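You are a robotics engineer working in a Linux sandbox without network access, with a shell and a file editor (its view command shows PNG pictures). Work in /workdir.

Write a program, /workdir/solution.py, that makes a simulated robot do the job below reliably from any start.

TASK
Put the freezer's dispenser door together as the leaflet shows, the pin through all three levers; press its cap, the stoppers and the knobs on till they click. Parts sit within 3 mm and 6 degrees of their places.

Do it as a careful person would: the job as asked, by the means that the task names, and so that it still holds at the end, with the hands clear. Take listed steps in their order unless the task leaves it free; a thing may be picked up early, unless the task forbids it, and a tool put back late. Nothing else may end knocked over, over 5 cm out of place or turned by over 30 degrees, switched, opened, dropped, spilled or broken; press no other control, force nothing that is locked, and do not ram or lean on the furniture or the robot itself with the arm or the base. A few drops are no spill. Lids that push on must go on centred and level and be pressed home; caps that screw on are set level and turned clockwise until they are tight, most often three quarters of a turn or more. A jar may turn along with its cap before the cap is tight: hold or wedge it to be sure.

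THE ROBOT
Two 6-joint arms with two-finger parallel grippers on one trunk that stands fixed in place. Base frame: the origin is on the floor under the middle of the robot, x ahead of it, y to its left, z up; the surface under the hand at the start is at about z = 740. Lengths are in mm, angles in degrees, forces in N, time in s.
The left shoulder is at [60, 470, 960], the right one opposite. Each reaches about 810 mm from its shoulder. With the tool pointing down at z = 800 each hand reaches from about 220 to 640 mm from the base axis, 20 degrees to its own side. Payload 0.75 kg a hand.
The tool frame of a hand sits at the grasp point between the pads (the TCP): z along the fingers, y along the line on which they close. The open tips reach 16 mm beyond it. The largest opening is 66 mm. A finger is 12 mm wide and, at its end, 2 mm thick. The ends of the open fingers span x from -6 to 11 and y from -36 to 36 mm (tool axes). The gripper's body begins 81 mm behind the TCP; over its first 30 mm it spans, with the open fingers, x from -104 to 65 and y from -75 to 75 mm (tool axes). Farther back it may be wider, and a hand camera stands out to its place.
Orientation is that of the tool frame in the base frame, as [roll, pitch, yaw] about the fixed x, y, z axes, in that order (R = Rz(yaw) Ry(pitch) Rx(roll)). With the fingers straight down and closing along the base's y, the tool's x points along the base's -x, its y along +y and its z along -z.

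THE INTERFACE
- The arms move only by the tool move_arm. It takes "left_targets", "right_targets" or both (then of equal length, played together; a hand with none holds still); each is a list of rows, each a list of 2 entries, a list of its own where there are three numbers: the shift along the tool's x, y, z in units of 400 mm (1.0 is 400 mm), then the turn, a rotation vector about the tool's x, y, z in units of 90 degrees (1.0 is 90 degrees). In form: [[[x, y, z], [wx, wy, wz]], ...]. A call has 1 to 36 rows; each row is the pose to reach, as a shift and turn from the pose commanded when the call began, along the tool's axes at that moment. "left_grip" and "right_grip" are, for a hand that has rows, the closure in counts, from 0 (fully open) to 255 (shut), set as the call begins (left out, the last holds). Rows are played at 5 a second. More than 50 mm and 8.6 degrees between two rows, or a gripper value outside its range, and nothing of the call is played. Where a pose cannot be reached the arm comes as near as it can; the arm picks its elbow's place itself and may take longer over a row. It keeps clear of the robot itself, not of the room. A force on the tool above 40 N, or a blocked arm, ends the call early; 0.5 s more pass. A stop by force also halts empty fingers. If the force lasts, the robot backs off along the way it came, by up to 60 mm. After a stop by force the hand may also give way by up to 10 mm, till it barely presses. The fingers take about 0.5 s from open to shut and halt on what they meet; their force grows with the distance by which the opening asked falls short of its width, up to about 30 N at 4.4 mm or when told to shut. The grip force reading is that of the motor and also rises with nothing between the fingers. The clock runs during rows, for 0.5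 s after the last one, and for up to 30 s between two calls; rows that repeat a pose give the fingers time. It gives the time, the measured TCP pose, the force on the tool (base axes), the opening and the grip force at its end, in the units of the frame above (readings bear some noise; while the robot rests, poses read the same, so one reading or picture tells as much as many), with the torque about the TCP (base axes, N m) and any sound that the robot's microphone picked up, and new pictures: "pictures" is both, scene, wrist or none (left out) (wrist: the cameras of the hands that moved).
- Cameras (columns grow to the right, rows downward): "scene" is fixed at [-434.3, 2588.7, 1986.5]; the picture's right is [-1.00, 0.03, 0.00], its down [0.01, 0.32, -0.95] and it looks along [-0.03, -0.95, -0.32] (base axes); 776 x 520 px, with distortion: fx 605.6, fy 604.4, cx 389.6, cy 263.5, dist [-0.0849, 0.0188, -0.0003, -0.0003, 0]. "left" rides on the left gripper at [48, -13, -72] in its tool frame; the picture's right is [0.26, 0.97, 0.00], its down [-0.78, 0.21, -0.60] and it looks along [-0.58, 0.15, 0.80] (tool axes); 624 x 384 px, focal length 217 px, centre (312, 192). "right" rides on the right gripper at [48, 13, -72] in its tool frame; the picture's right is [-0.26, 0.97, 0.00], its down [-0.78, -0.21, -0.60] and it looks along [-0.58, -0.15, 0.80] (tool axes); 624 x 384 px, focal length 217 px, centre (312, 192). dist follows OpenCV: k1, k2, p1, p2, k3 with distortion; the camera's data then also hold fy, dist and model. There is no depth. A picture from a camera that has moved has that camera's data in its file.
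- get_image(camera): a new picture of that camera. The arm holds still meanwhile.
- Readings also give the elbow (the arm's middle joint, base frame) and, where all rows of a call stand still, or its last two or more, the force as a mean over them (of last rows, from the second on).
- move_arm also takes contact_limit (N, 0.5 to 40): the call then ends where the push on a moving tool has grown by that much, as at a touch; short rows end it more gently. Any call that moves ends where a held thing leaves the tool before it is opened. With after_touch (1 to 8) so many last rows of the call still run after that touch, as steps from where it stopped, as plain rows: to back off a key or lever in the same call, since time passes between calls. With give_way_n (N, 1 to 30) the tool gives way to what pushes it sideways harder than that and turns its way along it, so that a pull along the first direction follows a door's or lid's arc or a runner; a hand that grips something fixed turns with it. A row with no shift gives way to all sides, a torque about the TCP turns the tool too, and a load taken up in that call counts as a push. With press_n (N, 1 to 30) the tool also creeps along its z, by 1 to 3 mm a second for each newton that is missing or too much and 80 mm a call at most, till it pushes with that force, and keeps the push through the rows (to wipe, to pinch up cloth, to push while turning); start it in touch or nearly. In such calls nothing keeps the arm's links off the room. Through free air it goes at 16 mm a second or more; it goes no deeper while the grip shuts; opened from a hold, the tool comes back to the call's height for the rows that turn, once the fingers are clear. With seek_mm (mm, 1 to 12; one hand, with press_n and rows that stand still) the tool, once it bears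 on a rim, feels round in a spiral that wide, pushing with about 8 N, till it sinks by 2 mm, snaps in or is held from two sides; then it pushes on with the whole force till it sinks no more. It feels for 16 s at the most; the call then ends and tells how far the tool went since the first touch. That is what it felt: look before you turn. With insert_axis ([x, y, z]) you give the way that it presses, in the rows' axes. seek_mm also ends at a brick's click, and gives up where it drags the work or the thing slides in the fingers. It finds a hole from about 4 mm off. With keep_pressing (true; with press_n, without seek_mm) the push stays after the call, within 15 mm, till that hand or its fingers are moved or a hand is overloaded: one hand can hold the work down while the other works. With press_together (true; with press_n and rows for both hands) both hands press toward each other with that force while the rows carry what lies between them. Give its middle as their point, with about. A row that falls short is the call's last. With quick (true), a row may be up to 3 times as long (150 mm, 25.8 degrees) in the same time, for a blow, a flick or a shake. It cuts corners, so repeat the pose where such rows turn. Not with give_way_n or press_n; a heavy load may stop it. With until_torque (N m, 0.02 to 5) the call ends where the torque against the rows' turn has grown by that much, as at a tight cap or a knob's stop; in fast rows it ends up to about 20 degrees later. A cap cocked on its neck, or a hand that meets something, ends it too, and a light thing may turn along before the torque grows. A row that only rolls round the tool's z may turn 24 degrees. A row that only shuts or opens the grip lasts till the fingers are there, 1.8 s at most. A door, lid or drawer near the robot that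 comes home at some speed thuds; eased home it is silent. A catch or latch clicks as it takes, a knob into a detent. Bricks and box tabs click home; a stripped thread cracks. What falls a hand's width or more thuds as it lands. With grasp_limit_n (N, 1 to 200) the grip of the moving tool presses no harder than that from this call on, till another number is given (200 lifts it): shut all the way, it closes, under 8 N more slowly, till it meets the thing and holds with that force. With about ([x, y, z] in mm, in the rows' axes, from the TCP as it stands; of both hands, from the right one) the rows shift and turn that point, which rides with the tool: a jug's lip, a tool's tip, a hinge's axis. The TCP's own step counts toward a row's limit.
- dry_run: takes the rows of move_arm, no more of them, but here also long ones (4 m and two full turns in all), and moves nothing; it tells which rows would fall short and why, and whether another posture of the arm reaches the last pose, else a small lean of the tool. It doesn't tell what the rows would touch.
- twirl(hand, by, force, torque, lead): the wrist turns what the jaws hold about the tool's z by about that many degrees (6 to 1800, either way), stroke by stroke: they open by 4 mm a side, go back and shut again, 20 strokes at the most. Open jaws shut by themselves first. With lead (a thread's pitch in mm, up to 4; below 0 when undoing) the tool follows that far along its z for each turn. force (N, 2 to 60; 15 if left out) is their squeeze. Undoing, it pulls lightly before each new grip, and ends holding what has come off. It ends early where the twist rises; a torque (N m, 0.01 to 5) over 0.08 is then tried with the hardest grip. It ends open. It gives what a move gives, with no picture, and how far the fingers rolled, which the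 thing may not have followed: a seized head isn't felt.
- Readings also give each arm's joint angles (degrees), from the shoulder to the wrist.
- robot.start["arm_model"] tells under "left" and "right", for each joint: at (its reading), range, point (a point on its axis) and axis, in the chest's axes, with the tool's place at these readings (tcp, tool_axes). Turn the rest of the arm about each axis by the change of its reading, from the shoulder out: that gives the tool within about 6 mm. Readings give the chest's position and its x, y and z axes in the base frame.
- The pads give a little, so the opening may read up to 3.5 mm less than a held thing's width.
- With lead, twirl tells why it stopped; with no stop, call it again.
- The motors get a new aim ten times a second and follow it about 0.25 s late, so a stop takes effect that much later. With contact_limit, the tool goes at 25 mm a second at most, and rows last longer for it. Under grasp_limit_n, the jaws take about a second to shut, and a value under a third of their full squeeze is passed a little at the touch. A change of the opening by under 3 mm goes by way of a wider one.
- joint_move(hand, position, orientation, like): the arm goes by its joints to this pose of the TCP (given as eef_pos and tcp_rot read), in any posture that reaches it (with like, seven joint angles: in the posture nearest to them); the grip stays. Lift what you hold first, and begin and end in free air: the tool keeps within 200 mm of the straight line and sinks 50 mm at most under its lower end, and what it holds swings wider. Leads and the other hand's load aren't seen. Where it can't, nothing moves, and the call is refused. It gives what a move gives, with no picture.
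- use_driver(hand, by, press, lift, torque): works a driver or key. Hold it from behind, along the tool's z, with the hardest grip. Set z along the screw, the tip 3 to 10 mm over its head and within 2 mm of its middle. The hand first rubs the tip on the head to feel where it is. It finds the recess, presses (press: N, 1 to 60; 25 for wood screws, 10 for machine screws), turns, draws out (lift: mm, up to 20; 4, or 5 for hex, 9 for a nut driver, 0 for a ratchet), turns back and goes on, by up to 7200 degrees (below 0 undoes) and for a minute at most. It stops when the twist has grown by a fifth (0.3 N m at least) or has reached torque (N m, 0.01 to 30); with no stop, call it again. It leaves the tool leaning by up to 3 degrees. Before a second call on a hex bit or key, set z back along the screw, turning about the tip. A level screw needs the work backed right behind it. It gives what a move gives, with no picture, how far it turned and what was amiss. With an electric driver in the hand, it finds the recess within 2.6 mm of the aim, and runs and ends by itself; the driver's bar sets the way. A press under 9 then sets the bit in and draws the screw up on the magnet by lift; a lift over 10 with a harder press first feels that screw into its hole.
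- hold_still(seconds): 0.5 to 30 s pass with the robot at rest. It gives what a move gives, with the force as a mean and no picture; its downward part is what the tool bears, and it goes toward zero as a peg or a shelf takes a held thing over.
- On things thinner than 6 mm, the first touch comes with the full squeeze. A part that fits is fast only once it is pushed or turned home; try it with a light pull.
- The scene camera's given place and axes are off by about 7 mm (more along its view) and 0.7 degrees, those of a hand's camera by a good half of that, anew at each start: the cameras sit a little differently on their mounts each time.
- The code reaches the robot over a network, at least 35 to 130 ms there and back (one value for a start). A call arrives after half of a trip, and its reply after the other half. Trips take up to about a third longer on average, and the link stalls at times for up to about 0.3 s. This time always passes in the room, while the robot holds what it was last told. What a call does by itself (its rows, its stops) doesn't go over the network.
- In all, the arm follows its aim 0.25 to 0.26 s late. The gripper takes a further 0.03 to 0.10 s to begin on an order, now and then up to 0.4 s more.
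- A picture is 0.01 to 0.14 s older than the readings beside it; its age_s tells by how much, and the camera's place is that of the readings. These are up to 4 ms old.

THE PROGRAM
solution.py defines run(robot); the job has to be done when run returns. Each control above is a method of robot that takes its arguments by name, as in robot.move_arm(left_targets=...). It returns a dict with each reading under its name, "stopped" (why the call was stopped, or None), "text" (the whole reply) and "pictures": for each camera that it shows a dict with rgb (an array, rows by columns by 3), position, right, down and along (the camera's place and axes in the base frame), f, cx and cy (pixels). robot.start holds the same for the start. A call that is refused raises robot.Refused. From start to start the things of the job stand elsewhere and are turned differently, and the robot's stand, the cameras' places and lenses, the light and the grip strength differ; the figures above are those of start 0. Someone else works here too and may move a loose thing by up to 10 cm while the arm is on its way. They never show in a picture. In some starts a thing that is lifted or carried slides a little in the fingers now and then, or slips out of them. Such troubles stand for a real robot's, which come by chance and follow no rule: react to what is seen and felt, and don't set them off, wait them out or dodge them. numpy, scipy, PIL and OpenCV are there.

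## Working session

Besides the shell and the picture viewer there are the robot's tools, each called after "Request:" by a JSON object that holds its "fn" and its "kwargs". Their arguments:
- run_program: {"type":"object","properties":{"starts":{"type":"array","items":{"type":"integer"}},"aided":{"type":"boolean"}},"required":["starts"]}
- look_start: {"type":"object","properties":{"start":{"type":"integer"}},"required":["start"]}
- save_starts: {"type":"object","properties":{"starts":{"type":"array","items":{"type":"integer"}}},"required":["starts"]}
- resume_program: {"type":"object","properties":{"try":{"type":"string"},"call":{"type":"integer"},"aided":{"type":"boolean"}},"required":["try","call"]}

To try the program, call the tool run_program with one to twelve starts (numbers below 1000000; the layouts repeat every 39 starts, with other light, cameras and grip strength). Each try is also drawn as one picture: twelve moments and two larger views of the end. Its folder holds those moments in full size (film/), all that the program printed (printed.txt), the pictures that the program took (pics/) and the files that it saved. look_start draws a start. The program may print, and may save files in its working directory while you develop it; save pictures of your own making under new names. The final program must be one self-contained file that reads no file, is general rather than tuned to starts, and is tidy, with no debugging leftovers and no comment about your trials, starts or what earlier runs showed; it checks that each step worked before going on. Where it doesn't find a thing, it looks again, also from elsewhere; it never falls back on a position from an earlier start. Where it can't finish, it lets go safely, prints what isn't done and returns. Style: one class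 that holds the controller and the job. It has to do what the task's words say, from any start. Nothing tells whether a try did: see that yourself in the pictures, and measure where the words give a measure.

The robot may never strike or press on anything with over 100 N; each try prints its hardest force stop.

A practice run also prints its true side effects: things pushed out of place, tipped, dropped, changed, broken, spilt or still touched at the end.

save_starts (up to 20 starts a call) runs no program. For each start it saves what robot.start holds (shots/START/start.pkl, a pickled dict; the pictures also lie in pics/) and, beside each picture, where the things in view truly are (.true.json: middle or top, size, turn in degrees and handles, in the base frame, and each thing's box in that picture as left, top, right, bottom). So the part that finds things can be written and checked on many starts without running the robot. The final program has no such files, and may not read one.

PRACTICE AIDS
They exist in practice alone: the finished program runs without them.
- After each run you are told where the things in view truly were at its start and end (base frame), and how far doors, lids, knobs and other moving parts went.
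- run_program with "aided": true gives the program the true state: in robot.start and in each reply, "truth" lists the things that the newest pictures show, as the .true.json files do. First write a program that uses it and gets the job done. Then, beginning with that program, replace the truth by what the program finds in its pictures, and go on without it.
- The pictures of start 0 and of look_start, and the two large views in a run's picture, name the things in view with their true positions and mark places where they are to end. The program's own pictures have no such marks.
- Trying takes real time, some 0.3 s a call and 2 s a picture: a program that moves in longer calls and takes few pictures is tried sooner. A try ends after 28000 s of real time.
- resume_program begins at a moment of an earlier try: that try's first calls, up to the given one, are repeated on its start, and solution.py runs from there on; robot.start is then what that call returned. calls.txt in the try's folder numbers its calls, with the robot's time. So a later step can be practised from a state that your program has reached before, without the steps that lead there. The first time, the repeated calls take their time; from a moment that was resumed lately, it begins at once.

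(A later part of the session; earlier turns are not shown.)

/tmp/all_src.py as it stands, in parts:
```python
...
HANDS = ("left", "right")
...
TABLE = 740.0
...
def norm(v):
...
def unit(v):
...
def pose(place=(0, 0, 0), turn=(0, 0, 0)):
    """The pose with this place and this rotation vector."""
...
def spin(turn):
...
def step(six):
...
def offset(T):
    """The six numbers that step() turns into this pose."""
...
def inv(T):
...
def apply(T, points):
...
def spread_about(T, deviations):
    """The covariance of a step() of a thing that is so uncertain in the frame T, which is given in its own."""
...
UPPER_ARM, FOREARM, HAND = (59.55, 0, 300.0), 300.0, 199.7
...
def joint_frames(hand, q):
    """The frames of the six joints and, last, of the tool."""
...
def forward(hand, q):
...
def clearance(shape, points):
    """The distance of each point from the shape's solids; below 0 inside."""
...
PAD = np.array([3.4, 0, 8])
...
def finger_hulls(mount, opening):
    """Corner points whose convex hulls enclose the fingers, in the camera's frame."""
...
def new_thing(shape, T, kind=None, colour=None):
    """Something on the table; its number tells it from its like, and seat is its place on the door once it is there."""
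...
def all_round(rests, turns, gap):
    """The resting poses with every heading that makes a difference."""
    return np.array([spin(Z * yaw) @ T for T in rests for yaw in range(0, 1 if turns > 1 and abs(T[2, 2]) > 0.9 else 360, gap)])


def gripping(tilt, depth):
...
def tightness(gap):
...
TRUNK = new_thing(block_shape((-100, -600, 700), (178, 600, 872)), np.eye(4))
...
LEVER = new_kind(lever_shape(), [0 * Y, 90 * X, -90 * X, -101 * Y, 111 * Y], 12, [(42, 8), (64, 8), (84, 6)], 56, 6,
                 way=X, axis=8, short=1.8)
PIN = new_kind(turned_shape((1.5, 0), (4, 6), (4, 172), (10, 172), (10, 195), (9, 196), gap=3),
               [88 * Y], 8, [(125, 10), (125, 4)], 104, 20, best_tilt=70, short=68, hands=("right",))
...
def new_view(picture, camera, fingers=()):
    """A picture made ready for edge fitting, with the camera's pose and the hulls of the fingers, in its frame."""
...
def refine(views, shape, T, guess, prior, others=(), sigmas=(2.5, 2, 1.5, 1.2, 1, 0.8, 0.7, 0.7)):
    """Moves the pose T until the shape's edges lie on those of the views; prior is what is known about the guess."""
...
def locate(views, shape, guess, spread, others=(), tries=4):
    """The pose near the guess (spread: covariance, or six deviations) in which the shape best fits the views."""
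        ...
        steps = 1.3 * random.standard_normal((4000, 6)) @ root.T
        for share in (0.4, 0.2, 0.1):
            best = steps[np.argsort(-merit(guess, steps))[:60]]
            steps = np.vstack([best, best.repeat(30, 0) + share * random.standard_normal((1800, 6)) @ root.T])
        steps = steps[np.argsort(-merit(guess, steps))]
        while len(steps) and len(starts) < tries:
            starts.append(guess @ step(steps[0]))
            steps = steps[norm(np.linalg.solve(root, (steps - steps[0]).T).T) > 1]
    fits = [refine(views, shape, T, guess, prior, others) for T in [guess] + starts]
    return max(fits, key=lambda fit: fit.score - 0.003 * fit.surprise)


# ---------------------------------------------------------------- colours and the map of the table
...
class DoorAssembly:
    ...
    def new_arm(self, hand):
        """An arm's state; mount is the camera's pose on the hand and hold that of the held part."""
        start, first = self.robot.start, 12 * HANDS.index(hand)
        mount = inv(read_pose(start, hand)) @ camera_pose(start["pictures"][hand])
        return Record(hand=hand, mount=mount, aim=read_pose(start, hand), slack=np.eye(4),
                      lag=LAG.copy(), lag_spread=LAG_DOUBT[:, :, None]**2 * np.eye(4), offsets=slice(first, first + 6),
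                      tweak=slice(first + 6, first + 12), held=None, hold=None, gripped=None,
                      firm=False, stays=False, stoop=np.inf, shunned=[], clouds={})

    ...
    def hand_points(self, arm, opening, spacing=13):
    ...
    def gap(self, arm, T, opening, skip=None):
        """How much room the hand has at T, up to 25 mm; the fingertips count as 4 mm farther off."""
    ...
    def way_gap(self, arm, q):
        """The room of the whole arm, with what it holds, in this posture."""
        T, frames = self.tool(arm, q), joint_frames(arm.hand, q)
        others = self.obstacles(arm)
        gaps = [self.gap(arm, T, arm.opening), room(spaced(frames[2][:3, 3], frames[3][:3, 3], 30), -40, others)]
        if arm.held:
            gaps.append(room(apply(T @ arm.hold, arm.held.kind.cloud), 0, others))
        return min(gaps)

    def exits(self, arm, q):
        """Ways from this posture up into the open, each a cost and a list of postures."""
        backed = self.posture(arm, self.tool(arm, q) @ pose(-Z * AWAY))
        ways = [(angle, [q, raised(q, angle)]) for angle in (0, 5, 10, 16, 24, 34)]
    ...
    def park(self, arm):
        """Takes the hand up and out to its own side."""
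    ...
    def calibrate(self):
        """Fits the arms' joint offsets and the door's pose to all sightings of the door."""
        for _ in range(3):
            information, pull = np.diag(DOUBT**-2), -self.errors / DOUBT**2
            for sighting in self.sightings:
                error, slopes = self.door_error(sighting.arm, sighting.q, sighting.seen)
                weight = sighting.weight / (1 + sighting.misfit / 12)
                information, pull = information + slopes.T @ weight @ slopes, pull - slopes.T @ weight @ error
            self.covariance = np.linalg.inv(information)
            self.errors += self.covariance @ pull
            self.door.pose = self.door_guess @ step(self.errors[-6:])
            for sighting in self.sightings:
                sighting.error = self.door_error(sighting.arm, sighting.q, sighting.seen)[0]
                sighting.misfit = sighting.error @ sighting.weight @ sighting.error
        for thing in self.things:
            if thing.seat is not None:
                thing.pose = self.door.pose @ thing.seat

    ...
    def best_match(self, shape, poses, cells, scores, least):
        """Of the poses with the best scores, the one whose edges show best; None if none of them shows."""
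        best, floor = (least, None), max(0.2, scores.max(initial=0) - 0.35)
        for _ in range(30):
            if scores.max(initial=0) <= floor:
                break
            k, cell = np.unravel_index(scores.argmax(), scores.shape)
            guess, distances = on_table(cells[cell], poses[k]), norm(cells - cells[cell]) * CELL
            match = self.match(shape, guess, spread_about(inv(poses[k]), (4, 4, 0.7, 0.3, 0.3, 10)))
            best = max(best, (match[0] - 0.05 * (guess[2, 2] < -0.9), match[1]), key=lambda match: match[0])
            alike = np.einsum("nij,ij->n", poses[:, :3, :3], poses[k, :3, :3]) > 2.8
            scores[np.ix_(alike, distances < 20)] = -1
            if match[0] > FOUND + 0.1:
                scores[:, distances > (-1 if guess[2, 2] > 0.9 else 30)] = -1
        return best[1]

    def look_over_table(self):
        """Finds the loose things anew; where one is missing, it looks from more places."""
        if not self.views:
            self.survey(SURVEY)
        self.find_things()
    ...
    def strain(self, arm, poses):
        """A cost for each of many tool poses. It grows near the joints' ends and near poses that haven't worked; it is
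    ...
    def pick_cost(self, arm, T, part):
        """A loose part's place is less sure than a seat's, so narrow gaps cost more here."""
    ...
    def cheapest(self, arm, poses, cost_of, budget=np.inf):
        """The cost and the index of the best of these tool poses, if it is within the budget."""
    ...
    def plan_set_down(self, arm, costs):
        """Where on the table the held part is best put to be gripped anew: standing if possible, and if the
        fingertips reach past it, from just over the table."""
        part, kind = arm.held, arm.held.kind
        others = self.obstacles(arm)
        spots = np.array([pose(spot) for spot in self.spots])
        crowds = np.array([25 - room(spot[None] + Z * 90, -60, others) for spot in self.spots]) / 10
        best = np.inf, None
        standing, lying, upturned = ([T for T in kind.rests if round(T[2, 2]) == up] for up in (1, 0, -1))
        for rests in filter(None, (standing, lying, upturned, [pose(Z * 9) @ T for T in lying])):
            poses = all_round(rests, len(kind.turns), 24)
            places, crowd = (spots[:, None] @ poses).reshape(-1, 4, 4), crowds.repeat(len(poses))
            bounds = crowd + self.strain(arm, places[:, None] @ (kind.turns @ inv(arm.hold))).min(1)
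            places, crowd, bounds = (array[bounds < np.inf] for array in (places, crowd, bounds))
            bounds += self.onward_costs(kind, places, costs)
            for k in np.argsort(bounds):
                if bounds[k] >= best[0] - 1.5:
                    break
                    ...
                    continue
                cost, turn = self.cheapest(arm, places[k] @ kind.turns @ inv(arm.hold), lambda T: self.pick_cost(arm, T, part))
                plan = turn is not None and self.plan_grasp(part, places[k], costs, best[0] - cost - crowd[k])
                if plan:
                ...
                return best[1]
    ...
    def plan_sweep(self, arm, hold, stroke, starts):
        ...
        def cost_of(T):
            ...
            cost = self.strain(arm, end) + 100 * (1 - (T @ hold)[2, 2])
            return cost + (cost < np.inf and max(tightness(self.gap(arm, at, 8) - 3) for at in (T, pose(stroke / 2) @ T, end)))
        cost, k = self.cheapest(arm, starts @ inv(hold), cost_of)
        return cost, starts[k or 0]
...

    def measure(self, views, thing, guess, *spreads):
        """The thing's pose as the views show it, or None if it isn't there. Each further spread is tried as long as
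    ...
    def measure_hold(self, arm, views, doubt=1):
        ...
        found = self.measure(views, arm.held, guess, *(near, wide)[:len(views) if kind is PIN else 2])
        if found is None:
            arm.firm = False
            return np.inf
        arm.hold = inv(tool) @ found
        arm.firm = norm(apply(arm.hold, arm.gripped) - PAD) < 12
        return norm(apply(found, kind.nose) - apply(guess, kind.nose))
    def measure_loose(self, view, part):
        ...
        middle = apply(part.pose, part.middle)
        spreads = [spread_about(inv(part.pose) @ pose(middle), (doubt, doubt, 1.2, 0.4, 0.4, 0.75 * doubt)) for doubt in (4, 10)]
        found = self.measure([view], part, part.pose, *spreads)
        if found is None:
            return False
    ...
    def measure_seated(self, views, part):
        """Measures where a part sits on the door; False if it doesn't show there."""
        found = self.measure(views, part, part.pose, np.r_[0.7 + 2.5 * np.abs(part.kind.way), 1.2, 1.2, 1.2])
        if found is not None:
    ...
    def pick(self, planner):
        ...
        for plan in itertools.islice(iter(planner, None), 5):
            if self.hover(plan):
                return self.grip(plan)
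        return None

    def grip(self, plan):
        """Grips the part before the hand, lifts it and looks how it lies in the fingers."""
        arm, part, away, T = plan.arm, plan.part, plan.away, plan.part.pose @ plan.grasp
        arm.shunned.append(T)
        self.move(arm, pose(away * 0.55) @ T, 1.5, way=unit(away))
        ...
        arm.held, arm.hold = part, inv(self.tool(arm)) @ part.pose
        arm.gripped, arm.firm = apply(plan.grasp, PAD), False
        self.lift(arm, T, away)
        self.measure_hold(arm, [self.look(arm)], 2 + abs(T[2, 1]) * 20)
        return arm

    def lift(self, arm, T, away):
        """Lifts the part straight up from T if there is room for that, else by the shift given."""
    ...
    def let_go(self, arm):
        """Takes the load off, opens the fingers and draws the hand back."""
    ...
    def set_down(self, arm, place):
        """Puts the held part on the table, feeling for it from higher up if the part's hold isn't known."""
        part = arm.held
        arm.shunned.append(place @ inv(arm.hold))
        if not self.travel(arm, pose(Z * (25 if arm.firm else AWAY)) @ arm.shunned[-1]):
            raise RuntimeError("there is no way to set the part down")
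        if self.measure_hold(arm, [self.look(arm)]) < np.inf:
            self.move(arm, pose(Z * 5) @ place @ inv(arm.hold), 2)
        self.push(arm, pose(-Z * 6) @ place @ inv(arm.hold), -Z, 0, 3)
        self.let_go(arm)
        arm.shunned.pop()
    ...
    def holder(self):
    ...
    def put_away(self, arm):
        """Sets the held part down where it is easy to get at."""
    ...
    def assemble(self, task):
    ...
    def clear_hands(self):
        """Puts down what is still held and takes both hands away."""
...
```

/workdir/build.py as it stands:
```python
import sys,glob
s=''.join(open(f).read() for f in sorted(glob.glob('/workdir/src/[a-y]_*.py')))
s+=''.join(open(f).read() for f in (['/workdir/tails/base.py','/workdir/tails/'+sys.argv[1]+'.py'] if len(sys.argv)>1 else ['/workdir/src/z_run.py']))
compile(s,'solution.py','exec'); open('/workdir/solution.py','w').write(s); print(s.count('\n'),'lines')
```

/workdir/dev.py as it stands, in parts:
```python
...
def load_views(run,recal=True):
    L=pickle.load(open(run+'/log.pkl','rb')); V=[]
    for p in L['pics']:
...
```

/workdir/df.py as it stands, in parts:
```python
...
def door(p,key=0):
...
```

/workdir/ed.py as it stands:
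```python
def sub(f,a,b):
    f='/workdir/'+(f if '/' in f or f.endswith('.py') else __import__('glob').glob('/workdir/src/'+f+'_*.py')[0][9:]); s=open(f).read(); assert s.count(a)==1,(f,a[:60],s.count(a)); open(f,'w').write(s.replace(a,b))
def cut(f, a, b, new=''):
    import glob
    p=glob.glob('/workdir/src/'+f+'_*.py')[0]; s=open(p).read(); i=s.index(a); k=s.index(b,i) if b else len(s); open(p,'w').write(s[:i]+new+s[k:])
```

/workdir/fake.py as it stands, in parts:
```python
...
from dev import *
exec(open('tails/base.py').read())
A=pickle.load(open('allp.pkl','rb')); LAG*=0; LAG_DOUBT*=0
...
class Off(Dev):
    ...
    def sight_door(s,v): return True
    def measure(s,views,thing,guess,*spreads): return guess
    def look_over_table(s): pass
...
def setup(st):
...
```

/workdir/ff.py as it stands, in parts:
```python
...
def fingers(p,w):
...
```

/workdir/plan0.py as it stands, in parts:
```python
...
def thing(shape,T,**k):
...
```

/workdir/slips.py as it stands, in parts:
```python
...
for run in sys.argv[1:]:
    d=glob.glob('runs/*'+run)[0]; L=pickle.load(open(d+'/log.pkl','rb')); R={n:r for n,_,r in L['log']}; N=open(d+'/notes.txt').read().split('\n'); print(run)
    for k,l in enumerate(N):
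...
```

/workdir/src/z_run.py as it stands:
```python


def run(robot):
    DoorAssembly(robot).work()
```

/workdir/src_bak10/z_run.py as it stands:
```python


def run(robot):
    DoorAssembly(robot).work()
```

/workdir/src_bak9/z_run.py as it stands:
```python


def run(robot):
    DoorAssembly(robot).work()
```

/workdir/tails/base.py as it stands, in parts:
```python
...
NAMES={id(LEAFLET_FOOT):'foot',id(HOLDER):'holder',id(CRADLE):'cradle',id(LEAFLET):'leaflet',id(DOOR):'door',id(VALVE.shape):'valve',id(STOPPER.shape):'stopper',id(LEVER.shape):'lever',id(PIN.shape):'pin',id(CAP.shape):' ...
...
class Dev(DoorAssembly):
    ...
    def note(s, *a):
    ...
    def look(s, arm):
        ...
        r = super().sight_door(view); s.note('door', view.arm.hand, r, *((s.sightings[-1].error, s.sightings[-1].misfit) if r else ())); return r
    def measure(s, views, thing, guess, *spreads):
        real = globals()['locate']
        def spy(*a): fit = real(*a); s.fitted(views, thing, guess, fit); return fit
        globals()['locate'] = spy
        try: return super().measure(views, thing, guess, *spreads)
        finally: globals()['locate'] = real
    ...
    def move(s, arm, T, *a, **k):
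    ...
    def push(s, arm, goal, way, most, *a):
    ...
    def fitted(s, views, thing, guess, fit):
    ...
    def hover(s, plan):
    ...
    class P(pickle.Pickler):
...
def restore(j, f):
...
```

```bash
cd /workdir && cp -r src src_bak11 && cat > /tmp/e43.py <<'EOF'
from ed import sub, cut
sub('d', """    fits = [refine(views, shape, T, guess, prior, others) for T in [guess] + starts]
""", """    fits = [refine(views, shape, T, guess, prior, others) for T in [guess] + starts]
    for fit in fits:                                    # a pose that hides most of the shape fits too easily
        fit.score *= min(1, (fit.seen + 5) / (0.6 * fits[0].seen + 5))
""")
cut('h', "    def measure(self", "        if found is None:\n            arm.firm = False", '''    def measure(self, views, thing, *searches):
        """The thing's pose as the views show it, or None if it isn't there. A search is a guess and its spread; each
        further one is tried as long as the fit leaves a doubt."""
        best = 0.3, None
        for k, (guess, spread) in enumerate(searches):
            fit = locate(views, thing.shape, guess, spread, self.blockers(thing), 4 + 8 * k)
            if fit.seen > 12 and fit.surprise < 30 and fit.score - 0.003 * fit.surprise - 0.03 * k > best[0]:
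                best = fit.score - 0.003 * fit.surprise, fit.pose
            if best[0] > 0.46:
                break
        return best[1]

    def measure_hold(self, arm, views, doubt=1):
        """Measures how the part lies in the fingers, where it may also have slid down or twisted; gives how far
        its nose is from where it was thought to be."""
        tool, kind = self.tool(arm), arm.held.kind
        guess, grip = tool @ arm.hold, inv(arm.hold) @ pose(PAD)
        up = np.r_[grip[:3, :3] @ (tool[2, :3] * (1, 0, 1)), 0, 0, 0]
        near = (spread_about(grip, np.array([0.8, 0.3, 0.8, 0.6, 1.2, 0.8]) * doubt) + np.outer(up, up) * 4.5**2
                + spread_about(pose(grip[:3, 3]), (0, 0, 0, 0, 0, 5 if kind is LEVER else 0)))
        slid = guess @ step(-up * ((kind.cloud - grip[:3, 3]) @ up[:3]).max() / 2)
        wide = 2 * near + np.outer(up, up) * 20**2 + spread_about(grip, (2, 0, 2, 0, 7, 0))
        searches = [(guess, near)] + [(slid, wide)] * (kind is not PIN or len(views) > 1)
        found = self.measure(views, arm.held, *searches)
''')
sub('h', "arm.firm = norm(apply(arm.hold, arm.gripped) - PAD) < 12", "arm.firm = norm(apply(arm.hold @ arm.grasp, PAD) - PAD) < 12")
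sub('h', """        spreads = [spread_about(inv(part.pose) @ pose(middle), (doubt, doubt, 1.2, 0.4, 0.4, 0.75 * doubt)) for doubt in (4, 10)]
        found = self.measure([view], part, part.pose, *spreads)
""", """        level = inv(part.pose) @ pose(middle)
        searches = [(part.pose, spread_about(level, (doubt, doubt, 1.2, 0.4, 0.4, 0.75 * doubt))) for doubt in (4, 10)]
        found = self.measure([view], part, *searches)
""")
sub('h', "found = self.measure(views, part, part.pose, np.r_[0.7 + 2.5 * np.abs(part.kind.way), 1.2, 1.2, 1.2])",
         "found = self.measure(views, part, (part.pose, np.r_[0.7 + 2.5 * np.abs(part.kind.way), 1.2, 1.2, 1.2]))")
sub('h', """            if self.hover(plan):
                return self.grip(plan)
""", """            if self.hover(plan) and self.grip(plan):
                return plan.arm
""")
sub('h', '''        """Grips the part before the hand, lifts it and looks how it lies in the fingers."""
        arm, part, away, T = plan.arm, plan.part, plan.away, plan.part.pose @ plan.grasp
''', '''        """Grips the part before the hand, lifts it and looks how it lies in the fingers. If it has slid there, it is
        put back at once; False then."""
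        arm, part, away, T = plan.arm, plan.part, plan.away, plan.part.pose @ plan.grasp
''')
sub('h', """        arm.gripped, arm.firm = apply(plan.grasp, PAD), False
        self.lift(arm, T, away)
        self.measure_hold(arm, [self.look(arm)], 2 + abs(T[2, 1]) * 20)
        return arm
""", """        arm.grasp, arm.firm = plan.grasp, False
        self.lift(arm, T, away)
        if self.measure_hold(arm, [self.look(arm)], 2 + abs(T[2, 1]) * 20) == np.inf:
            arm.shunned.append(T)
        if not arm.firm:
            self.push(arm, T, unit((T - self.tool(arm))[:3, 3]), 0, 3)
            place = pose((self.tool(arm) - T)[:3, 3] * (1, 1, 0)) @ T @ inv(plan.grasp)
            self.let_go(arm)
            part.pose = place
        return arm.firm
""")
sub('e', "held=None, hold=None, gripped=None,", "held=None, hold=None, grasp=None,")
sub('e', '''"""An arm's state; mount is the camera's pose on the hand and hold that of the held part."""''',
         '''"""An arm's state; mount is the camera's pose on the hand, hold that of the held part, and grasp the tool's
        pose on the part as it was gripped."""''')
sub('h', """        part = arm.held
        arm.shunned.append(place @ inv(arm.hold))
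""", """        part, hold = arm.held, arm.hold
        arm.shunned.append(place @ inv(hold))
""")
sub('h', """        if self.measure_hold(arm, [self.look(arm)]) < np.inf:
            self.move(arm, pose(Z * 5) @ place @ inv(arm.hold), 2)
        self.push(arm, pose(-Z * 6) @ place @ inv(arm.hold), -Z, 0, 3)
""", """        if self.measure_hold(arm, [self.look(arm)]) < np.inf and self.strain(arm, place @ inv(arm.hold)) < np.inf:
            hold = arm.hold
            self.move(arm, pose(Z * 5) @ place @ inv(hold), 2)
        self.push(arm, pose(-Z * 6) @ place @ inv(hold), -Z, 0, 3)
""")
sub('g', """                return best[1]
        raise RuntimeError("there is no room to set the part down")
""", """                return best[1]
        if np.allclose(arm.hold @ arm.grasp, np.eye(4)):
            raise RuntimeError("there is no room to set the part down")
        arm.hold, arm.firm = inv(arm.grasp), False      # the hold may have been mistaken
        return self.plan_set_down(arm, costs)
""")
sub('g', """                cost, turn = self.cheapest(arm, places[k] @ kind.turns @ inv(arm.hold), lambda T: self.pick_cost(arm, T, part))
""", """                tools = places[k] @ kind.turns @ inv(arm.hold)
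                cost, turn = self.cheapest(arm, tools, lambda T: self.pick_cost(arm, T, part))
""")
sub('g', """            return cost + (cost < np.inf and max(tightness(self.gap(arm, at, 8) - 3) for at in (T, pose(stroke / 2) @ T, end)))
""", """            if cost < np.inf:
                cost += max(tightness(self.gap(arm, at, 8) - 3) for at in (T, pose(stroke / 2) @ T, end))
            return cost
""")
sub('c', """    return np.array([spin(Z * yaw) @ T for T in rests for yaw in range(0, 1 if turns > 1 and abs(T[2, 2]) > 0.9 else 360, gap)])
""", """    return np.array([spin(Z * yaw) @ T for T in rests
                     for yaw in range(0, 1 if turns > 1 and abs(T[2, 2]) > 0.9 else 360, gap)])
""")
sub('j', """            try:
                if arm.held:
                    self.put_away(arm)
                self.park(arm)
            except self.mishaps as mishap:
                print(f"{arm.hand} hand: {mishap}")
""", """            for _ in range(3):
                try:
                    if arm.held:
                        self.put_away(arm)
                    self.park(arm)
                    break
                except self.mishaps as mishap:
                    print(f"{arm.hand} hand: {mishap}")
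""")
sub('tails/base.py', "def measure(s, views, thing, guess, *spreads):", "def measure(s, views, thing, *searches):")
sub('tails/base.py', "s.fitted(views, thing, guess, fit); return fit", "s.fitted(views, thing, searches[0][0], fit); return fit")
sub('tails/base.py', "super().measure(views, thing, guess, *spreads)", "super().measure(views, thing, *searches)")
sub('fake.py', "def measure(s,views,thing,guess,*spreads): return guess", "def measure(s,views,thing,*searches): return searches[0][0]")
EOF
PYTHONPATH=$PYTHONPATH:/workdir python /tmp/e43.py && cat > mh.py <<'EOF'
# mh.py RUN N ...: redo measure_hold on a logged picture (guess from the logged first fit)
from dev import *
import re
class J(DoorAssembly):
    def __init__(s): pass
    def tool(s,arm): return arm.T
    def blockers(s,but): return []
for run,n,kind in zip(sys.argv[1::3],map(int,sys.argv[2::3]),sys.argv[3::3]):
    d=glob.glob('runs/*'+run)[0]; L=pickle.load(open(d+'/log.pkl','rb')); p=[p for p in L['pics'] if p['n']==n][0]; del L
    v=new_view(p,p['camera'],finger_hulls(p['mount'],p['opening'])); K=globals()[kind]
    l=[l for l in open(d+'/notes.txt') if l.startswith('[%d] fit'%n)][0]; o=np.array([float(x) for x in re.findall(r'-?\d+\.\d*',l[l.rindex('['):])])
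    guess=v.camera@p['fits'][0][1]@inv(step(o)); T=v.camera@inv(p['mount'])
    arm=Record(T=T,hold=inv(T)@guess,grasp=inv(guess)@T,held=new_thing(K.shape,guess,K),firm=None)
    real=locate
    import dev
    def spy(*a): f=real(*a); print('    ',round(f.score,2),round(f.seen),round(f.surprise),offset(inv(guess)@f.pose).round(1)); return f
    dev.locate=spy; t=time.time(); r=J().measure_hold(arm,[v],2); dev.locate=real
    print(run,n,round(r,1),arm.firm,'open',p['opening'],'%.1fs'%(time.time()-t),[(t['centre'],t['tilt'],t['yaw']) for t in p['truth'] or () if norm(t['centre']-guess[:3,3])<70 and 'lever' in t['name']],apply(T@arm.hold,(16,0,45)).round())
EOF
OMP_NUM_THREADS=1 python mh.py 031_start153 323 LEVER 028_start140 317 LEVER 024_start92 304 LEVER 030_start182 161 LEVER 030_start182 62 LEVER
```

```text
     0.16 115 27 [  4.   -5.  -10.2  -5.8  -4.7  -7.4]
     0.56 234 7 [ -0.2  -1.7 -54.6   0.4   0.3  15.9]
031_start153 323 55.6 False open 7.0 0.5s [([372.0, 357.0, 785.0], 0, 32.0)] [372. 357. 784.]
     0.27 219 40 [ -0.7  -4.5 -27.3  -3.6  -0.3   3. ]
     0.47 232 4 [ -1.6  -1.7 -44.2  -0.2   0.3   2.8]
028_start140 317 44.4 False open 7.3 0.5s [([408.0, 127.0, 792.0], 1, 129.0)] [411. 126. 792.]
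     0.23 134 24 [ 3.7 -5.3  9.7 -5.6 -3.1  6.8]
     0.37 128 28 [ 18.2  -2.8  20.9  -3.5 -33.3   1.7]
024_start92 304 inf False open 11.3 0.4s [([451.0, -47.0, 875.0], 75, -93.0)] [454. -50. 887.]
     0.28 211 21 [ 0.  14.7  9.3  9.  -0.6 -1.6]
     0.26 238 6 [-3.1 27.8  0.4 18.   1.8  0. ]
030_start182 161 inf False open 7.3 0.4s [([790.0, 333.0, 798.0], 24, 168.0)] [768. 343. 802.]
     0.55 157 16 [-0.6 -1.   0.9  2.  -0.6  0.8]
030_start182 62 1.6 True open 7.2 0.2s [([596.0, 235.0, 838.0], 3, 99.0)] [588. 240. 837.]
```

```bash
cd /workdir && cat > tails/res.py <<'EOF'
def main(j):
    restore(j, '/workdir/runs/031_start153/cp_step6_313.pkl')
    j.assemble(j.steps[7]); j.clear_hands()
    print('\n'.join(l[:120] for l in j.notes if 'door' not in l)[-2200:])
EOF
python build.py res; sed -n 310,315p runs/031_start153/calls.txt | cut -c1-100
```

```text
2084 lines
310 573.8 s move_arm
311 575.6 s move_arm
312 577.6 s move_arm
313 577.7 s get_image
314 594.0 s move_arm
315 599.6 s move_arm
```

Request:
{"fn": "resume_program", "kwargs": {"try": "031_start153", "call": 313, "aided": true}}

```text
start 153: the program ran to its end; ended at 746 s after 83 calls; force stops 0; side effects: none; picture: runs/032_start153/film.png
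truly, at the start (base frame, mm): draw valve middle [287.0, 43.0, 784.0], turned 110.0 degrees; draw lever middle [510.0, 249.0, 785.0], turned -121.0 degrees; twist valve middle [381.0, 282.0, 784.0], turned 50.0 degrees; draw lever middle [373.0, 359.0, 785.0], turned 16.0 degrees; draw valve middle [493.0, 185.0, 784.0], turned 69.0 degrees; draw lever middle [560.0, 110.0, 785.0], turned -137.0 degrees; pivot pin middle [295.0, -276.0, 762.0], turned 0.0 degrees; lever knob middle [548.0, -102.0, 761.0], turned 150.0 degrees; lever knob middle [352.0, -252.0, 761.0], turned -103.0 degrees; lever knob middle [522.0, -210.0, 761.0], turned -4.0 degrees; prime stopper middle [522.0, -356.0, 764.0], turned 150.0 degrees; prime stopper middle [237.0, -336.0, 764.0], turned -163.0 degrees; dispenser door middle [419.0, -50.0, 809.0], turned -90.0 degrees
truly, at the end (base frame, mm): draw valve middle [420.0, -104.0, 828.0], turned 78.0 degrees; draw lever middle [401.0, 6.0, 891.0], turned -89.0 degrees; twist valve middle [419.0, -49.0, 828.0], turned 16.0 degrees; draw lever middle [402.0, -104.0, 891.0], turned -90.0 degrees; draw valve middle [420.0, 6.0, 828.0], turned 38.0 degrees; draw lever middle [402.0, -49.0, 891.0], turned -90.0 degrees; lever knob middle [548.0, -102.0, 761.0], turned 150.0 degrees; lever knob middle [352.0, -252.0, 761.0], turned -103.0 degrees; lever knob middle [522.0, -210.0, 761.0], turned -4.0 degrees; prime stopper middle [428.0, 34.0, 840.0], turned -146.0 degrees; prime stopper middle [428.0, -134.0, 840.0], turned 133.0 degrees; pin cap middle [270.0, 176.0, 752.0], turned -33.0 degrees; ring binder middle [720.0, -630.0, 899.0], turned -90.0 degrees
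right lever: the part slipped out of the fingers
[0] PLAN steel left 1.9 [377.  343.6] tilt 30.08 lean -0.01 head 81.54 gap 25 [ -3.3 -22.3  38.9]
[3] fit steel 0.54 223.07 0.26 [ 0.4 -0.1 -0.2  0.2  0.  -0.1]
[10] GRIP 11.2 [ -36.3   27.4  114.8   33.    57.8 -139.4]
[11] RECOVER
[44]  BEST holder [ 446.6 -309.7  739.6]
[44]  BEST cradle [ 297.  -286.6  740.4]
[44]  BEST cap [269.4 176.7 739.1]
[44]  BEST knob [ 548.9 -101.6  740. ]
[44]  BEST knob [ 353.5 -252.4  739.8]
[44]  BEST knob [ 523.2 -209.5  740. ]
[44]  BEST lever [384.3 346.  738.5]
[44] PLAN steel left 1.93 [384.3 346. ] tilt 30.11 lean -0.14 head 96.59 gap 25 [  2.5 -22.4  38.9]
[48] fit steel 0.52 223.0 0.53 [-0.3 -0.1  0.3  0.3 -0.   0.1]
[55] GRIP 11.5 [ -33.6   30.4  108.6   26.4   64.4 -145.6]
[57] fit steel 0.54 204.33 0.14 [-0.4  0.1  0.2  0.3  0.7  0.7]
[59] fit steel 0.57 206.24 0.63 [-0.2  0.2  0.2 -0.1 -0.5 -0.3]
[62] fit steel 0.6 207.22 0.08 [ 0.1 -0.  -0.  -0.1 -0.2 -0.2]
[69] push 6 calls 7 missing -0.61  [0.6 1.3 2.2]
[77] push 6 calls 8 missing -1.74  [1.7 0.9 1.5]
[78] fit steel 0.63 160.39 0.84 [-0.5 -0.1  0.2 -0.4  0.5 -0.7]
[82] fit steel 0.63 177.04 1.09 [-0.   0.4  0.1  0.2  1.  -0.2]
[82] RESULT right lever [-0.   0.4  0.1  0.2  1.  -0.2] False
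calls 83 pics 21 cpu 46
```

```bash
cd /workdir && grep -n "SWEEP\|RECOVER\|PLAN\|RELAY\|GRIP\|MISS" runs/031_start221/notes.txt | cut -c1-170 | sed -n 1,62p; grep "stopped" runs/031_start221/texts.txt | cut -c1-120
```

```text
40:[53] PLAN steel left 13.72 [605.9 238.7] tilt 50.07 lean -0.02 head -58.29 gap 25 [-18.1  29.4  28.9]
42:[60] GRIP 6.7 [-13.6  38.8  92.1 -75.5  30.  107.6]
44:[62] SWEEP red [ 0. 52.  0.] [-34.1  66.4  37.3 -44.5  35.4  62.4]
47:[78] RELAY [599.7 213.3 739.6] up 1.0
50:[89] PLAN red left 8.23 [597.6  60.9] tilt 30.01 lean 0.04 head -71.99 gap 5.8 [-7.  21.4 39. ]
52:[92] PLAN steel right 15.96 [354.5 223.2] tilt 50.08 lean 0.15 head 68.73 gap 25 [-12.4 -32.2  28.9]
54:[101] GRIP 10.9 [65.1 68.9 31.7  4.  29.8 -3.6]
56:[103] SWEEP cream [-26. -45.   0.] [ 24.4  62.4  44.4  50.3  45.2 -71.2]
59:[118] RELAY [ 614.  -256.   739.6] up 1.0
62:[126] PLAN cream right 5.68 [ 610.9 -136.4] tilt 40.04 lean 0.03 head 89.31 gap 9.52 [ -0.3 -28.9  34.5]
64:[129] PLAN steel right 12.37 [ 614. -256.] tilt 40.0 lean 0.0 head -8.0 gap 25 [-28.6   4.   34.5]
67:[135] GRIP 6.8 [ 26.9  40.2  82.9 -45.3  30.2  71.2]
69:[137] SWEEP pink [ 33.5 -58.    0. ] [38.8 61.  40.3 -9.9 42.5 41.7]
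72:[155] RELAY [ 663.2 -285.7  739.6] up 1.0
75:[163] PLAN pink right 8.73 [671.3 -85.4] tilt 39.95 lean -0.02 head 26.26 gap 7.39 [ 0.  0. 45.]
77:[166] PLAN white left 1.18 [672.6 283.6] tilt 30.05 lean -0.0 head -16.0 gap 25 [-21.7   6.2  39. ]
79:[174] GRIP 22.4 [-18.4  47.6  64.8   3.   33.9  -1.9]
91:[200] PLAN blue right 0.37 [408.8  59.2] tilt 19.94 lean -0.02 head 55.99 gap 25 [ -8.6 -12.7  42.3]
93:[207] GRIP 22.5 [56.  53.8 50.1 -0.5 55.8  2.8]
105:[230] PLAN white right 2.56 [418.  137.1] tilt 39.97 lean -0.09 head 55.99 gap 25 [-16.2 -23.9  34.5]
107:[236] GRIP 22.8 [59.5 58.9 46.9 -4.6 34.9  9.1]
119:[258] PLAN red left 3.49 [ 345.8 -120.7] tilt 29.98 lean -0.01 head -64.0 gap 25 [-9.9 20.2 39. ]
121:[267] GRIP 16.6 [-65.6  55.4  58.2   2.2  32.5  -0.6]
133:[291] PLAN red left 15.23 [600.3  65. ] tilt 29.96 lean 0.07 head -71.98 gap 10.65 [-7.  21.4 39. ]
135:[299] MISS 13.98 [-8.1  1.8 -9.7 -0.5 -0.8  0.4] [-32.7  67.   32.8 -21.2  53.8  49.5] stoop 66.61
136:[300] RECOVER
148:[333] PLAN red left 20.7 [598.9  66.2] tilt 30.0 lean 0.02 head -72.0 gap 10.66 [-7.  21.4 39. ]
150:[347] GRIP 16.3 [-32.6  67.3  34.3 -21.6  53.5  49.8]
152:[349] RELAY [ 364. -112.  740.] up 1.0
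154:[354] MISS 6.22 [ 5.6 -1.2  3.3  0.3  1.1 -0.3] [-63.7  54.1  61.3   0.3  30.7   2.6] stoop 66.61
156:[359] PLAN red right 2.02 [ 364. -112.] tilt 10.0 lean 0.0 head 48.0 gap 25 [-5.2 -5.8 44.3]
158:[368] GRIP 16.4 [48.9 31.7 99.5 -0.4 38.8  3.6]
170:[388] PLAN steel left 0.6 [599.3 209.3] tilt 20.05 lean -0.05 head -79.7 gap 25 [-2.7 15.2 42.3]
172:[397] GRIP 10.9 [-22.2  56.2  53.6 -18.3  56.7  67.6]
185:[423] GRIP 0.1 [-53.5  49.3  36.8  15.2  75.6 -43.8]
186:[427] RECOVER
201:[464] PLAN steel right 0.52 [ 665.5 -286.1] tilt 20.09 lean -0.17 head 32.15 gap 25 [-13.1  -8.1  42.3]
203:[475] GRIP 11.2 [ 14.5  58.9  47.9   7.3  54.3 -18.6]
217:[499] PLAN steel left 5.17 [376.9 408.8] tilt 39.99 lean 0.15 head -47.19 gap 25 [-19.7  21.2  34.5]
219:[506] GRIP 11.1 [   6.5   17.2  145.4 -102.3   28.5  154.7]
232:[539] GRIP 0.0 [  6.3 -23.  121.2  -1.2  71.7   9.2]
237:[548] GRIP 0.0 [  63.3   48.2  101.9 -112.7   76.7    4.1]
242:[558] GRIP 0.0 [  63.4   48.2  102.  -112.6   77.2   19.1]
247:[566] PLAN steel right 4.69 [ 392.7 -174.9] tilt 19.71 lean -0.05 head -89.16 gap 9.89 [  0.3 -15.2  42.4]
249:[575] GRIP 7.5 [ 15.5  25.8 120.9  36.4  33.5  76.5]
260:[612] GRIP 0.0 [ 27.3  34.3  71.4  21.7  71.4 113.8]
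265:[631] PLAN green left 3.11 [475.6 196.6] tilt 20.0 lean -0.01 head -32.0 gap 9.49 [-13.1   8.2  42.3]
267:[641] GRIP 18.9 [-34.8  35.8 101.1   3.1  19.3  -2.8]
269:[644] GRIP 0.0 [  6.2 -23.1 121.4  -0.8  71.8   9.1]
284:[676] PLAN cream right 4.52 [ 613.7 -142.4] tilt 39.99 lean 0.01 head 82.7 gap 8.59 [ -3.7 -28.7  34.5]
286:[685] GRIP 23.1 [ 19.4  62.5  49.9  44.3  55.5 -82.8]
302:[705] PLAN pink right 8.81 [670.4 -93. ] tilt 40.01 lean 0.03 head 23.85 gap 6.33 [ 0.  0. 45.]
304:[715] GRIP 22.9 [ 32.8  67.8  38.9 -11.1  33.7  18.4]
318:[734] PLAN brown right 0.0 [ 611.9 -391.4] tilt 10.07 lean -0.03 head 5.63 gap 25 [-7.8 -0.8 44.3]
320:[740] GRIP 22.6 [ 7.4 47.8 71.  -0.4 50.8  4.8]
[425] TEXT stopped in row 5 (left hand): the force on the tool passed its limit at 40 N (the readings are from after the
```

```bash
cd /workdir && export OMP_NUM_THREADS=1 && cat > fk2.py <<'EOF'
# offline: slides and odd holds
from fake import *
rng=np.random.default_rng(int(sys.argv[2]))
def measure(s,views,thing,*searches):
    g=searches[0][0]; h=s.holder()
    if h and h.held is thing:
        r=rng.random()
        if r<.08: s.note('SLID'); return pose(-Z*20)@g
        if r<.12: s.note('ODD'); return pose(Z*45)@g
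        if r<.16: s.note('NONE'); return None
    return g
Off.measure=measure
F,j=setup(sys.argv[1]); t0=time.time()
import builtins
globals()['checkpoint']=lambda *a:None
import fake; fake.checkpoint=lambda *a:None
for task in j.steps:
    n=len(j.notes); ok=j.assemble(task); print(task.name,ok,*[l.split()[1] for l in j.notes[n:] if l.split()[1] in('PLAN','SLID','ODD','NONE','RELAY','RECOVER')],flush=True)
    if not ok: break
j.clear_hands(); print(F.worst,time.time()-t0)
EOF
(timeout 280 python fk2.py start0 1 > /tmp/a.txt 2>&1 &) ; timeout 280 python fk2.py start34 2 2>&1 | tail -30; sleep 5; cat /tmp/a.txt | tail -30
```

```text
left valve True PLAN
middle valve True PLAN ODD PLAN
right valve: the part has shifted in the fingers
right valve True PLAN SLID PLAN RELAY PLAN NONE RECOVER RELAY PLAN
left stopper True PLAN
right stopper True PLAN
left lever True PLAN
middle lever: the part has shifted in the fingers
middle lever True PLAN ODD RECOVER RELAY ODD PLAN
right lever True PLAN
pin True PLAN
cap True PLAN
cream knob True PLAN
pink knob: the part has shifted in the fingers
pink knob True PLAN ODD RECOVER RELAY SLID PLAN
brown knob True PLAN
(np.float64(8.1), 369) 141.09441471099854
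left valve: the part has shifted in the fingers
left valve True PLAN NONE RECOVER RELAY PLAN
middle valve: the part has shifted in the fingers
middle valve True PLAN SLID RECOVER RELAY PLAN
right valve: the part has shifted in the fingers
right valve True PLAN NONE RECOVER RELAY PLAN
left stopper True PLAN
right stopper True PLAN
left lever True PLAN
middle lever True PLAN ODD PLAN
right lever: the part has shifted in the fingers
right lever True PLAN SLID PLAN SLID RECOVER RELAY PLAN
pin True PLAN
cap True PLAN NONE PLAN
cream knob True PLAN
pink knob True PLAN ODD PLAN
brown knob: the part has shifted in the fingers
brown knob True PLAN SLID RECOVER RELAY PLAN
(np.float64(7.3), 182) 118.31781840324402
```

```bash
cd /workdir && sed -n '150,156p;172,200p' runs/031_start221/notes.txt | cut -c1-170; cat mj.py | head -12; OMP_NUM_THREADS=1 python mj.py 031_start221 412 428 | cut -c1-220
```

```text
[347] GRIP 16.3 [-32.6  67.3  34.3 -21.6  53.5  49.8]
[349] fit red 0.57 63.68 6.92 [-1.9 -0.6  1.3  1.2  1.3  0.1]
[349] RELAY [ 364. -112.  740.] up 1.0
[351] fit red 0.55 62.68 0.2 [-0.1 -0.2 -0.1  0.   0.1 -0. ]
[354] MISS 6.22 [ 5.6 -1.2  3.3  0.3  1.1 -0.3] [-63.7  54.1  61.3   0.3  30.7   2.6] stoop 66.61
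[356] push 0 calls 2 missing 3.9  [ 0.5 -2.6  3.9]
[359] PLAN red right 2.02 [ 364. -112.] tilt 10.0 lean 0.0 head 48.0 gap 25 [-5.2 -5.8 44.3]
[397] GRIP 10.9 [-22.2  56.2  53.6 -18.3  56.7  67.6]
[399] fit steel 0.53 100.38 0.39 [-1.1  0.1  0.9  0.3  0.4  0.2]
[401] door left True [-0.1 -0.5 -0.6  0.1  0.2  0.1] 3.13
[401] fit steel 0.58 102.87 0.39 [ 0.1 -0.2 -2.3 -0.1 -0.3  1.4]
[405] door left True [ 0.  -0.3 -0.5  0.1  0.2  0. ] 1.75
[405] fit steel 0.56 103.84 0.14 [-0.2  0.1  0.   0.2 -0.   0.3]
[411] push 6 calls 6 missing -3.07  [3.1 1.2 0.4]
[417] push 6 calls 6 missing -0.34  [ 0.3 -0.4  0.4]
[418] door left True [ 0.3 -0.2 -0.1  0.  -0.1  0.1] 1.92
[418] fit steel 0.61 103.81 0.1 [ 0.2 -0.  -0.2 -0.  -0.4 -0.1]
[422] door left True [ 0.4 -0.1 -0.   0.1 -0.   0.1] 1.85
[422] fit steel 0.62 156.06 0.56 [-1.8  0.2 -0.1  0.   0.4 -0.1]
[422] RESULT left lever [-1.8  0.2 -0.1  0.   0.4 -0.1] False
[423] GRIP 0.1 [-53.5  49.3  36.8  15.2  75.6 -43.8]
[427] RECOVER
[461]  BEST holder [ 544.2 -304.7  740.4]
[461]  BEST cradle [ 394.1 -281.7  739.6]
[461]  BEST cap [475.6 196.6 739.7]
[461]  BEST knob [ 613.7 -142.4  740.1]
[461]  BEST knob [670.4 -93.  740. ]
[461]  BEST knob [ 611.9 -391.4  740.3]
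[461]  BEST lever [376.9 408.8 739.4]
[461]  BEST lever [ 665.5 -286.1  739.8]
[461] FOUND door(516,-45) leaf(736,32) foot(736,32) bloc(786,-624) hold(544,-305) crad(394,-282) pin(393,-175) cap(476,197) knob(614,-142) knob(670,-93) knob(612,-391) le
[462] door left True [-1.1 -0.6 -0.4 -0.   0.   0.1] 5.8
[462] fit steel 0.0 0.0 0.0 [0. 0. 0. 0. 0. 0.]
[464] door left True [ 0.9  0.8 -0.3  0.4 -0.2  0.1] 17.68
[464] fit steel 0.51 160.09 1.26 [ 2.7  0.1  0.3  0.2 -0.6  0.2]
[464] RESULT left lever [ 0.8  0.2  0.2  0.3 -0.2  0.1] False
# mj.py RUN FROM TO: joint-level view of the moves
from dev import *
L=pickle.load(open(glob.glob('runs/*'+sys.argv[1])[0]+'/log.pkl','rb')); a,b=map(int,sys.argv[2:4]); R={n:r for n,_,r in L['log']}
f=lambda v:' '.join('%5.1f'%x for x in v)
for m in L['moves']:
    if a<=m['n']<=b:
        g=m['path'][-1]; e=(forward(m['hand'],m['q'])-forward(m['hand'],g))[:3,3]
        print(m['n'],m['hand'][0],'%2d'%len(m['path']),'want',f(g-m['q0']),'| miss',f(m['q']-g),'| q-aim',f(m['q']-m['aim']),'| mm',f(e),'| F',f(R[m['n']][m['hand']+'_ft_force']),'' if m['done'] else 'STOP')
412 l  4 want   0.8   2.1  -3.9  -0.6   1.8   1.7 | miss   0.0   0.0   0.2  -0.1  -0.1  -0.3 | q-aim  -0.3   0.9   1.1  -0.2   0.0  -0.2 | mm  -0.4   0.3  -1.5 | F  -7.3  10.3  -2.9 
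413 l  4 want   0.8   1.7  -3.4  -0.2   1.4   1.5 | miss   0.0  -0.2   0.6  -0.2  -0.3  -0.2 | q-aim  -0.3   0.7   1.4  -0.3  -0.2  -0.1 | mm  -0.9   0.4  -1.6 | F  -6.9   9.8  -2.4 
414 l  4 want   0.7   1.9  -3.9  -0.1   1.7   1.4 | miss   0.2  -0.3   0.7  -0.5  -0.5   0.0 | q-aim  -0.2   0.6   1.6  -0.6  -0.3   0.1 | mm  -0.6   0.7  -1.6 | F  -8.1  10.4  -2.4 
415 l  4 want   0.6   2.3  -4.6   0.2   2.1   1.2 | miss  -0.0   0.0   0.2  -0.2   0.2  -0.3 | q-aim  -0.3   0.9   1.0  -0.3   0.3  -0.3 | mm  -1.3   0.5  -1.6 | F  -9.0  10.2  -2.9 
416 l  3 want   0.6   1.8  -3.7  -0.0   1.3   1.3 | miss   0.0   0.1   0.0  -0.2   0.2  -0.2 | q-aim  -0.3   1.0   0.9  -0.3   0.4  -0.1 | mm  -0.9   0.4  -1.2 | F  -8.3  11.0  -2.7 
417 l  1 want  -0.0  -0.1  -0.0   0.2  -0.2   0.2 | miss  -0.0   0.4  -0.9   0.1   0.6  -0.1 | q-aim  -0.0   3.1  -0.5  -0.0   0.8  -0.1 | mm   0.4  -0.3   0.4 | F   8.3 -10.6  -1.9 
419 l  1 want   0.0   0.0   0.0   0.0   0.0   0.0 | miss   0.0  -0.3   1.0  -0.1  -0.5   0.0 | q-aim   0.0   1.4   1.5  -0.2  -0.3   0.1 | mm  -0.9   0.8  -1.9 | F  -3.6   4.0  -3.8 
421 l  5 want  -1.0  -4.5   0.6  -0.1   4.1  -0.0 | miss   0.1   0.0  -0.2  -0.1   0.1   0.1 | q-aim   0.4   2.6   0.6  -0.2   0.3   0.1 | mm   0.9   0.5   0.8 | F  -0.4   0.1  -3.1 
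424 l 13 want -17.0   8.3  41.4  90.8  -3.8  56.8 | miss   2.9  -1.1   0.1  -1.3   1.3  -0.4 | q-aim   3.3  -0.2   0.1  -1.4   1.5  -0.3 | mm  24.9  23.9  10.8 | F  -1.1  10.0  11.0 
426 l  3 want  -1.7   1.6  -1.4   2.0  -2.3   0.9 | miss   2.1  -1.4   1.0  -2.4   2.8  -0.7 | q-aim   0.0   1.6   0.4  -0.2   0.1   0.1 | mm  16.9  27.6  10.4 | F   0.2  -2.3  -2.0 STOP
427 l  1 want   0.0   0.0   0.0   0.0   0.0   0.0 | miss   0.0  -0.0   0.0  -0.0  -0.0  -0.1 | q-aim   0.0   1.6   0.4  -0.1   0.2  -0.0 | mm   0.0   0.0  -0.0 | F  -0.2  -1.8  -2.1 
```

```bash
cd /workdir && export OMP_NUM_THREADS=1 && cat > col.py <<'EOF'
from dev import *
exec(open('tails/base.py').read())
run=glob.glob('runs/*'+sys.argv[1])[0]; L=pickle.load(open(run+'/log.pkl','rb'))
class U(pickle.Unpickler):
    def persistent_load(s, n): return globals()[n]
j=DoorAssembly.__new__(DoorAssembly); j.__dict__.update(U(open(glob.glob(run+'/cp_'+sys.argv[2]+'_*')[0],'rb')).load())
for m in L['moves']:
    if m['n'] in map(int,sys.argv[3:]):
        arm=j.arms[HANDS.index(m['hand'])]; arm.slack=np.eye(4)
        for name,q in (('goal',m['path'][-1]),('got',m['q'])):
            T=j.tool(arm,q); F=joint_frames(arm.hand,q); P=j.hand_points(arm,0,4); W=apply(T,P)
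            print(m['n'],name,q.round(1),'tcp',(T[:3,3]-j.door.pose[:3,3]).round(),'z',T[:3,2].round(2),'x',T[:3,0].round(2),'elbow',F[2][:3,3].round(),'wrist',F[4][:3,3].round())
            for t in j.things+[TRUNK]:
                c=clearance(t.shape,apply(inv(t.pose),W)); k=c.argmin()
                if c[k]<40: print('     ',t.colour,NAMES.get(id(t.shape)),t.pose[:3,3].round(),round(c[k],1),P[k].round())
            print('      floor',W[:,2].min()-TABLE,P[W[:,2].argmin()])
print(j.door.pose[:3,3])
EOF
python col.py 031_start221 step5 424 426; ls runs/031_start221/film | head -20
```

```text
424 goal [-70.4  57.7  78.1 106.   71.8  13. ] tcp [-81.  52.   9.] z [ 1.  0. -0.] x [0.  0.5 0.9] elbow [ 155.  201. 1070.] wrist [225.   4. 855.]
      None door [516. -45. 846.] 19.3 [-3. -2. 16.]
      steel None [482.  10. 846.] 19.0 [ 8. -2. 16.]
      None None [0. 0. 0.] 31.7 [ -33.  -36. -225.]
      floor 12.302849122895282 [-106.  -23.  -94.]
424 got [-67.5  56.6  78.2 104.7  73.2  12.6] tcp [-57.  77.  19.] z [1.  0.1 0. ] x [-0.1  0.5  0.8] elbow [ 168.  208. 1075.] wrist [250.  12. 864.]
      None door [516. -45. 846.] -2.4 [-3.  2. 16.]
      white None [515.  10. 784.] 33.2 [-3.  2. 16.]
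      red None [523.  39. 816.] 39.6 [-3. -2. 16.]
      steel None [482.  10. 846.] 5.6 [-7.  5.  7.]
      floor 23.025037117782972 [-106.  -23. -140.]
426 goal [-69.3  58.2  76.8 106.7  70.8  13.5] tcp [-70.  52.   9.] z [ 1.  0. -0.] x [0.  0.5 0.9] elbow [ 161.  202. 1067.] wrist [236.   4. 855.]
      None door [516. -45. 846.] 9.6 [-3. -2. 16.]
      steel None [482.  10. 846.] 8.0 [ 8. -2. 16.]
      floor 12.225684642498777 [-106.  -23.  -94.]
426 got [-67.2  56.8  77.9 104.3  73.6  12.8] tcp [-55.  81.  19.] z [1.  0.1 0. ] x [-0.1  0.5  0.8] elbow [ 170.  208. 1074.] wrist [253.  12. 863.]
      None door [516. -45. 846.] -1.7 [-5.  4. 12.]
      white None [515.  10. 784.] 32.7 [-3.  2. 16.]
      red None [523.  39. 816.] 36.5 [-3.  2. 16.]
      steel None [482.  10. 846.] 6.8 [-8.  6.  5.]
      floor 22.361913613922752 [-106.  -23. -140.]
[515.9 -45.3 846. ]
00_0s.png
01_39s.png
02_80s.png
03_156s.png
04_261s.png
05_345s.png
06_475s.png
07_588s.png
08_843s.png
09_1187s.png
10_1318s.png
11_1538s.png
```

```bash
cd /workdir && export OMP_NUM_THREADS=1 && cat > wr.py <<'EOF'
from dev import *
out=[]
for d in sorted(glob.glob('runs/028_*')+glob.glob('runs/03[01]_*')):
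    L=pickle.load(open(d+'/log.pkl','rb')); best=[]
    for m in L['moves']:
        T=forward(m['hand'],m['path'][-1]); w=T[:3,3]-T[:3,2]*HAND; c=clearance(TRUNK.shape,w[None])[0]
        if c<110: best.append((round(c),m['n'],m['hand'][0],w.round().astype(int).tolist(),round(norm((forward(m['hand'],m['q'])-T)[:3,3]))))
    print(d[5:],sorted(best)[:2]); del L
EOF
python wr.py
```

```text
028_start136 [(107, 412, 'l', [246, -58, 954], 3), (107, 413, 'l', [246, -58, 955], 0)]
028_start137 [(93, 498, 'l', [265, -20, 907], 1), (96, 497, 'l', [258, -35, 925], 1)]
028_start138 []
028_start139 []
028_start140 []
028_start141 [(108, 405, 'l', [252, 258, 951], 6), (108, 406, 'l', [252, 258, 951], 1)]
028_start142 []
028_start143 []
030_start144 []
030_start146 []
030_start147 [(104, 294, 'l', [230, -39, 962], 5), (106, 303, 'l', [233, -40, 962], 3)]
030_start148 []
030_start149 []
030_start150 []
030_start175 [(90, 437, 'l', [217, -62, 953], 3), (92, 436, 'l', [217, -62, 955], 1)]
030_start182 []
031_start151 []
031_start152 [(98, 564, 'l', [220, -13, 960], 1)]
031_start153 [(105, 70, 'r', [272, 41, 920], 3), (107, 69, 'r', [272, 41, 924], 2)]
031_start154 []
031_start155 []
031_start171 [(56, 393, 'r', [234, -5, 854], 3), (60, 402, 'r', [238, -3, 854], 2)]
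031_start184 [(80, 213, 'r', [248, 41, 911], 3), (81, 212, 'r', [248, 41, 912], 2)]
031_start221 [(45, 429, 'l', [223, 9, 863], 2), (47, 424, 'l', [225, 4, 855], 36)]
```

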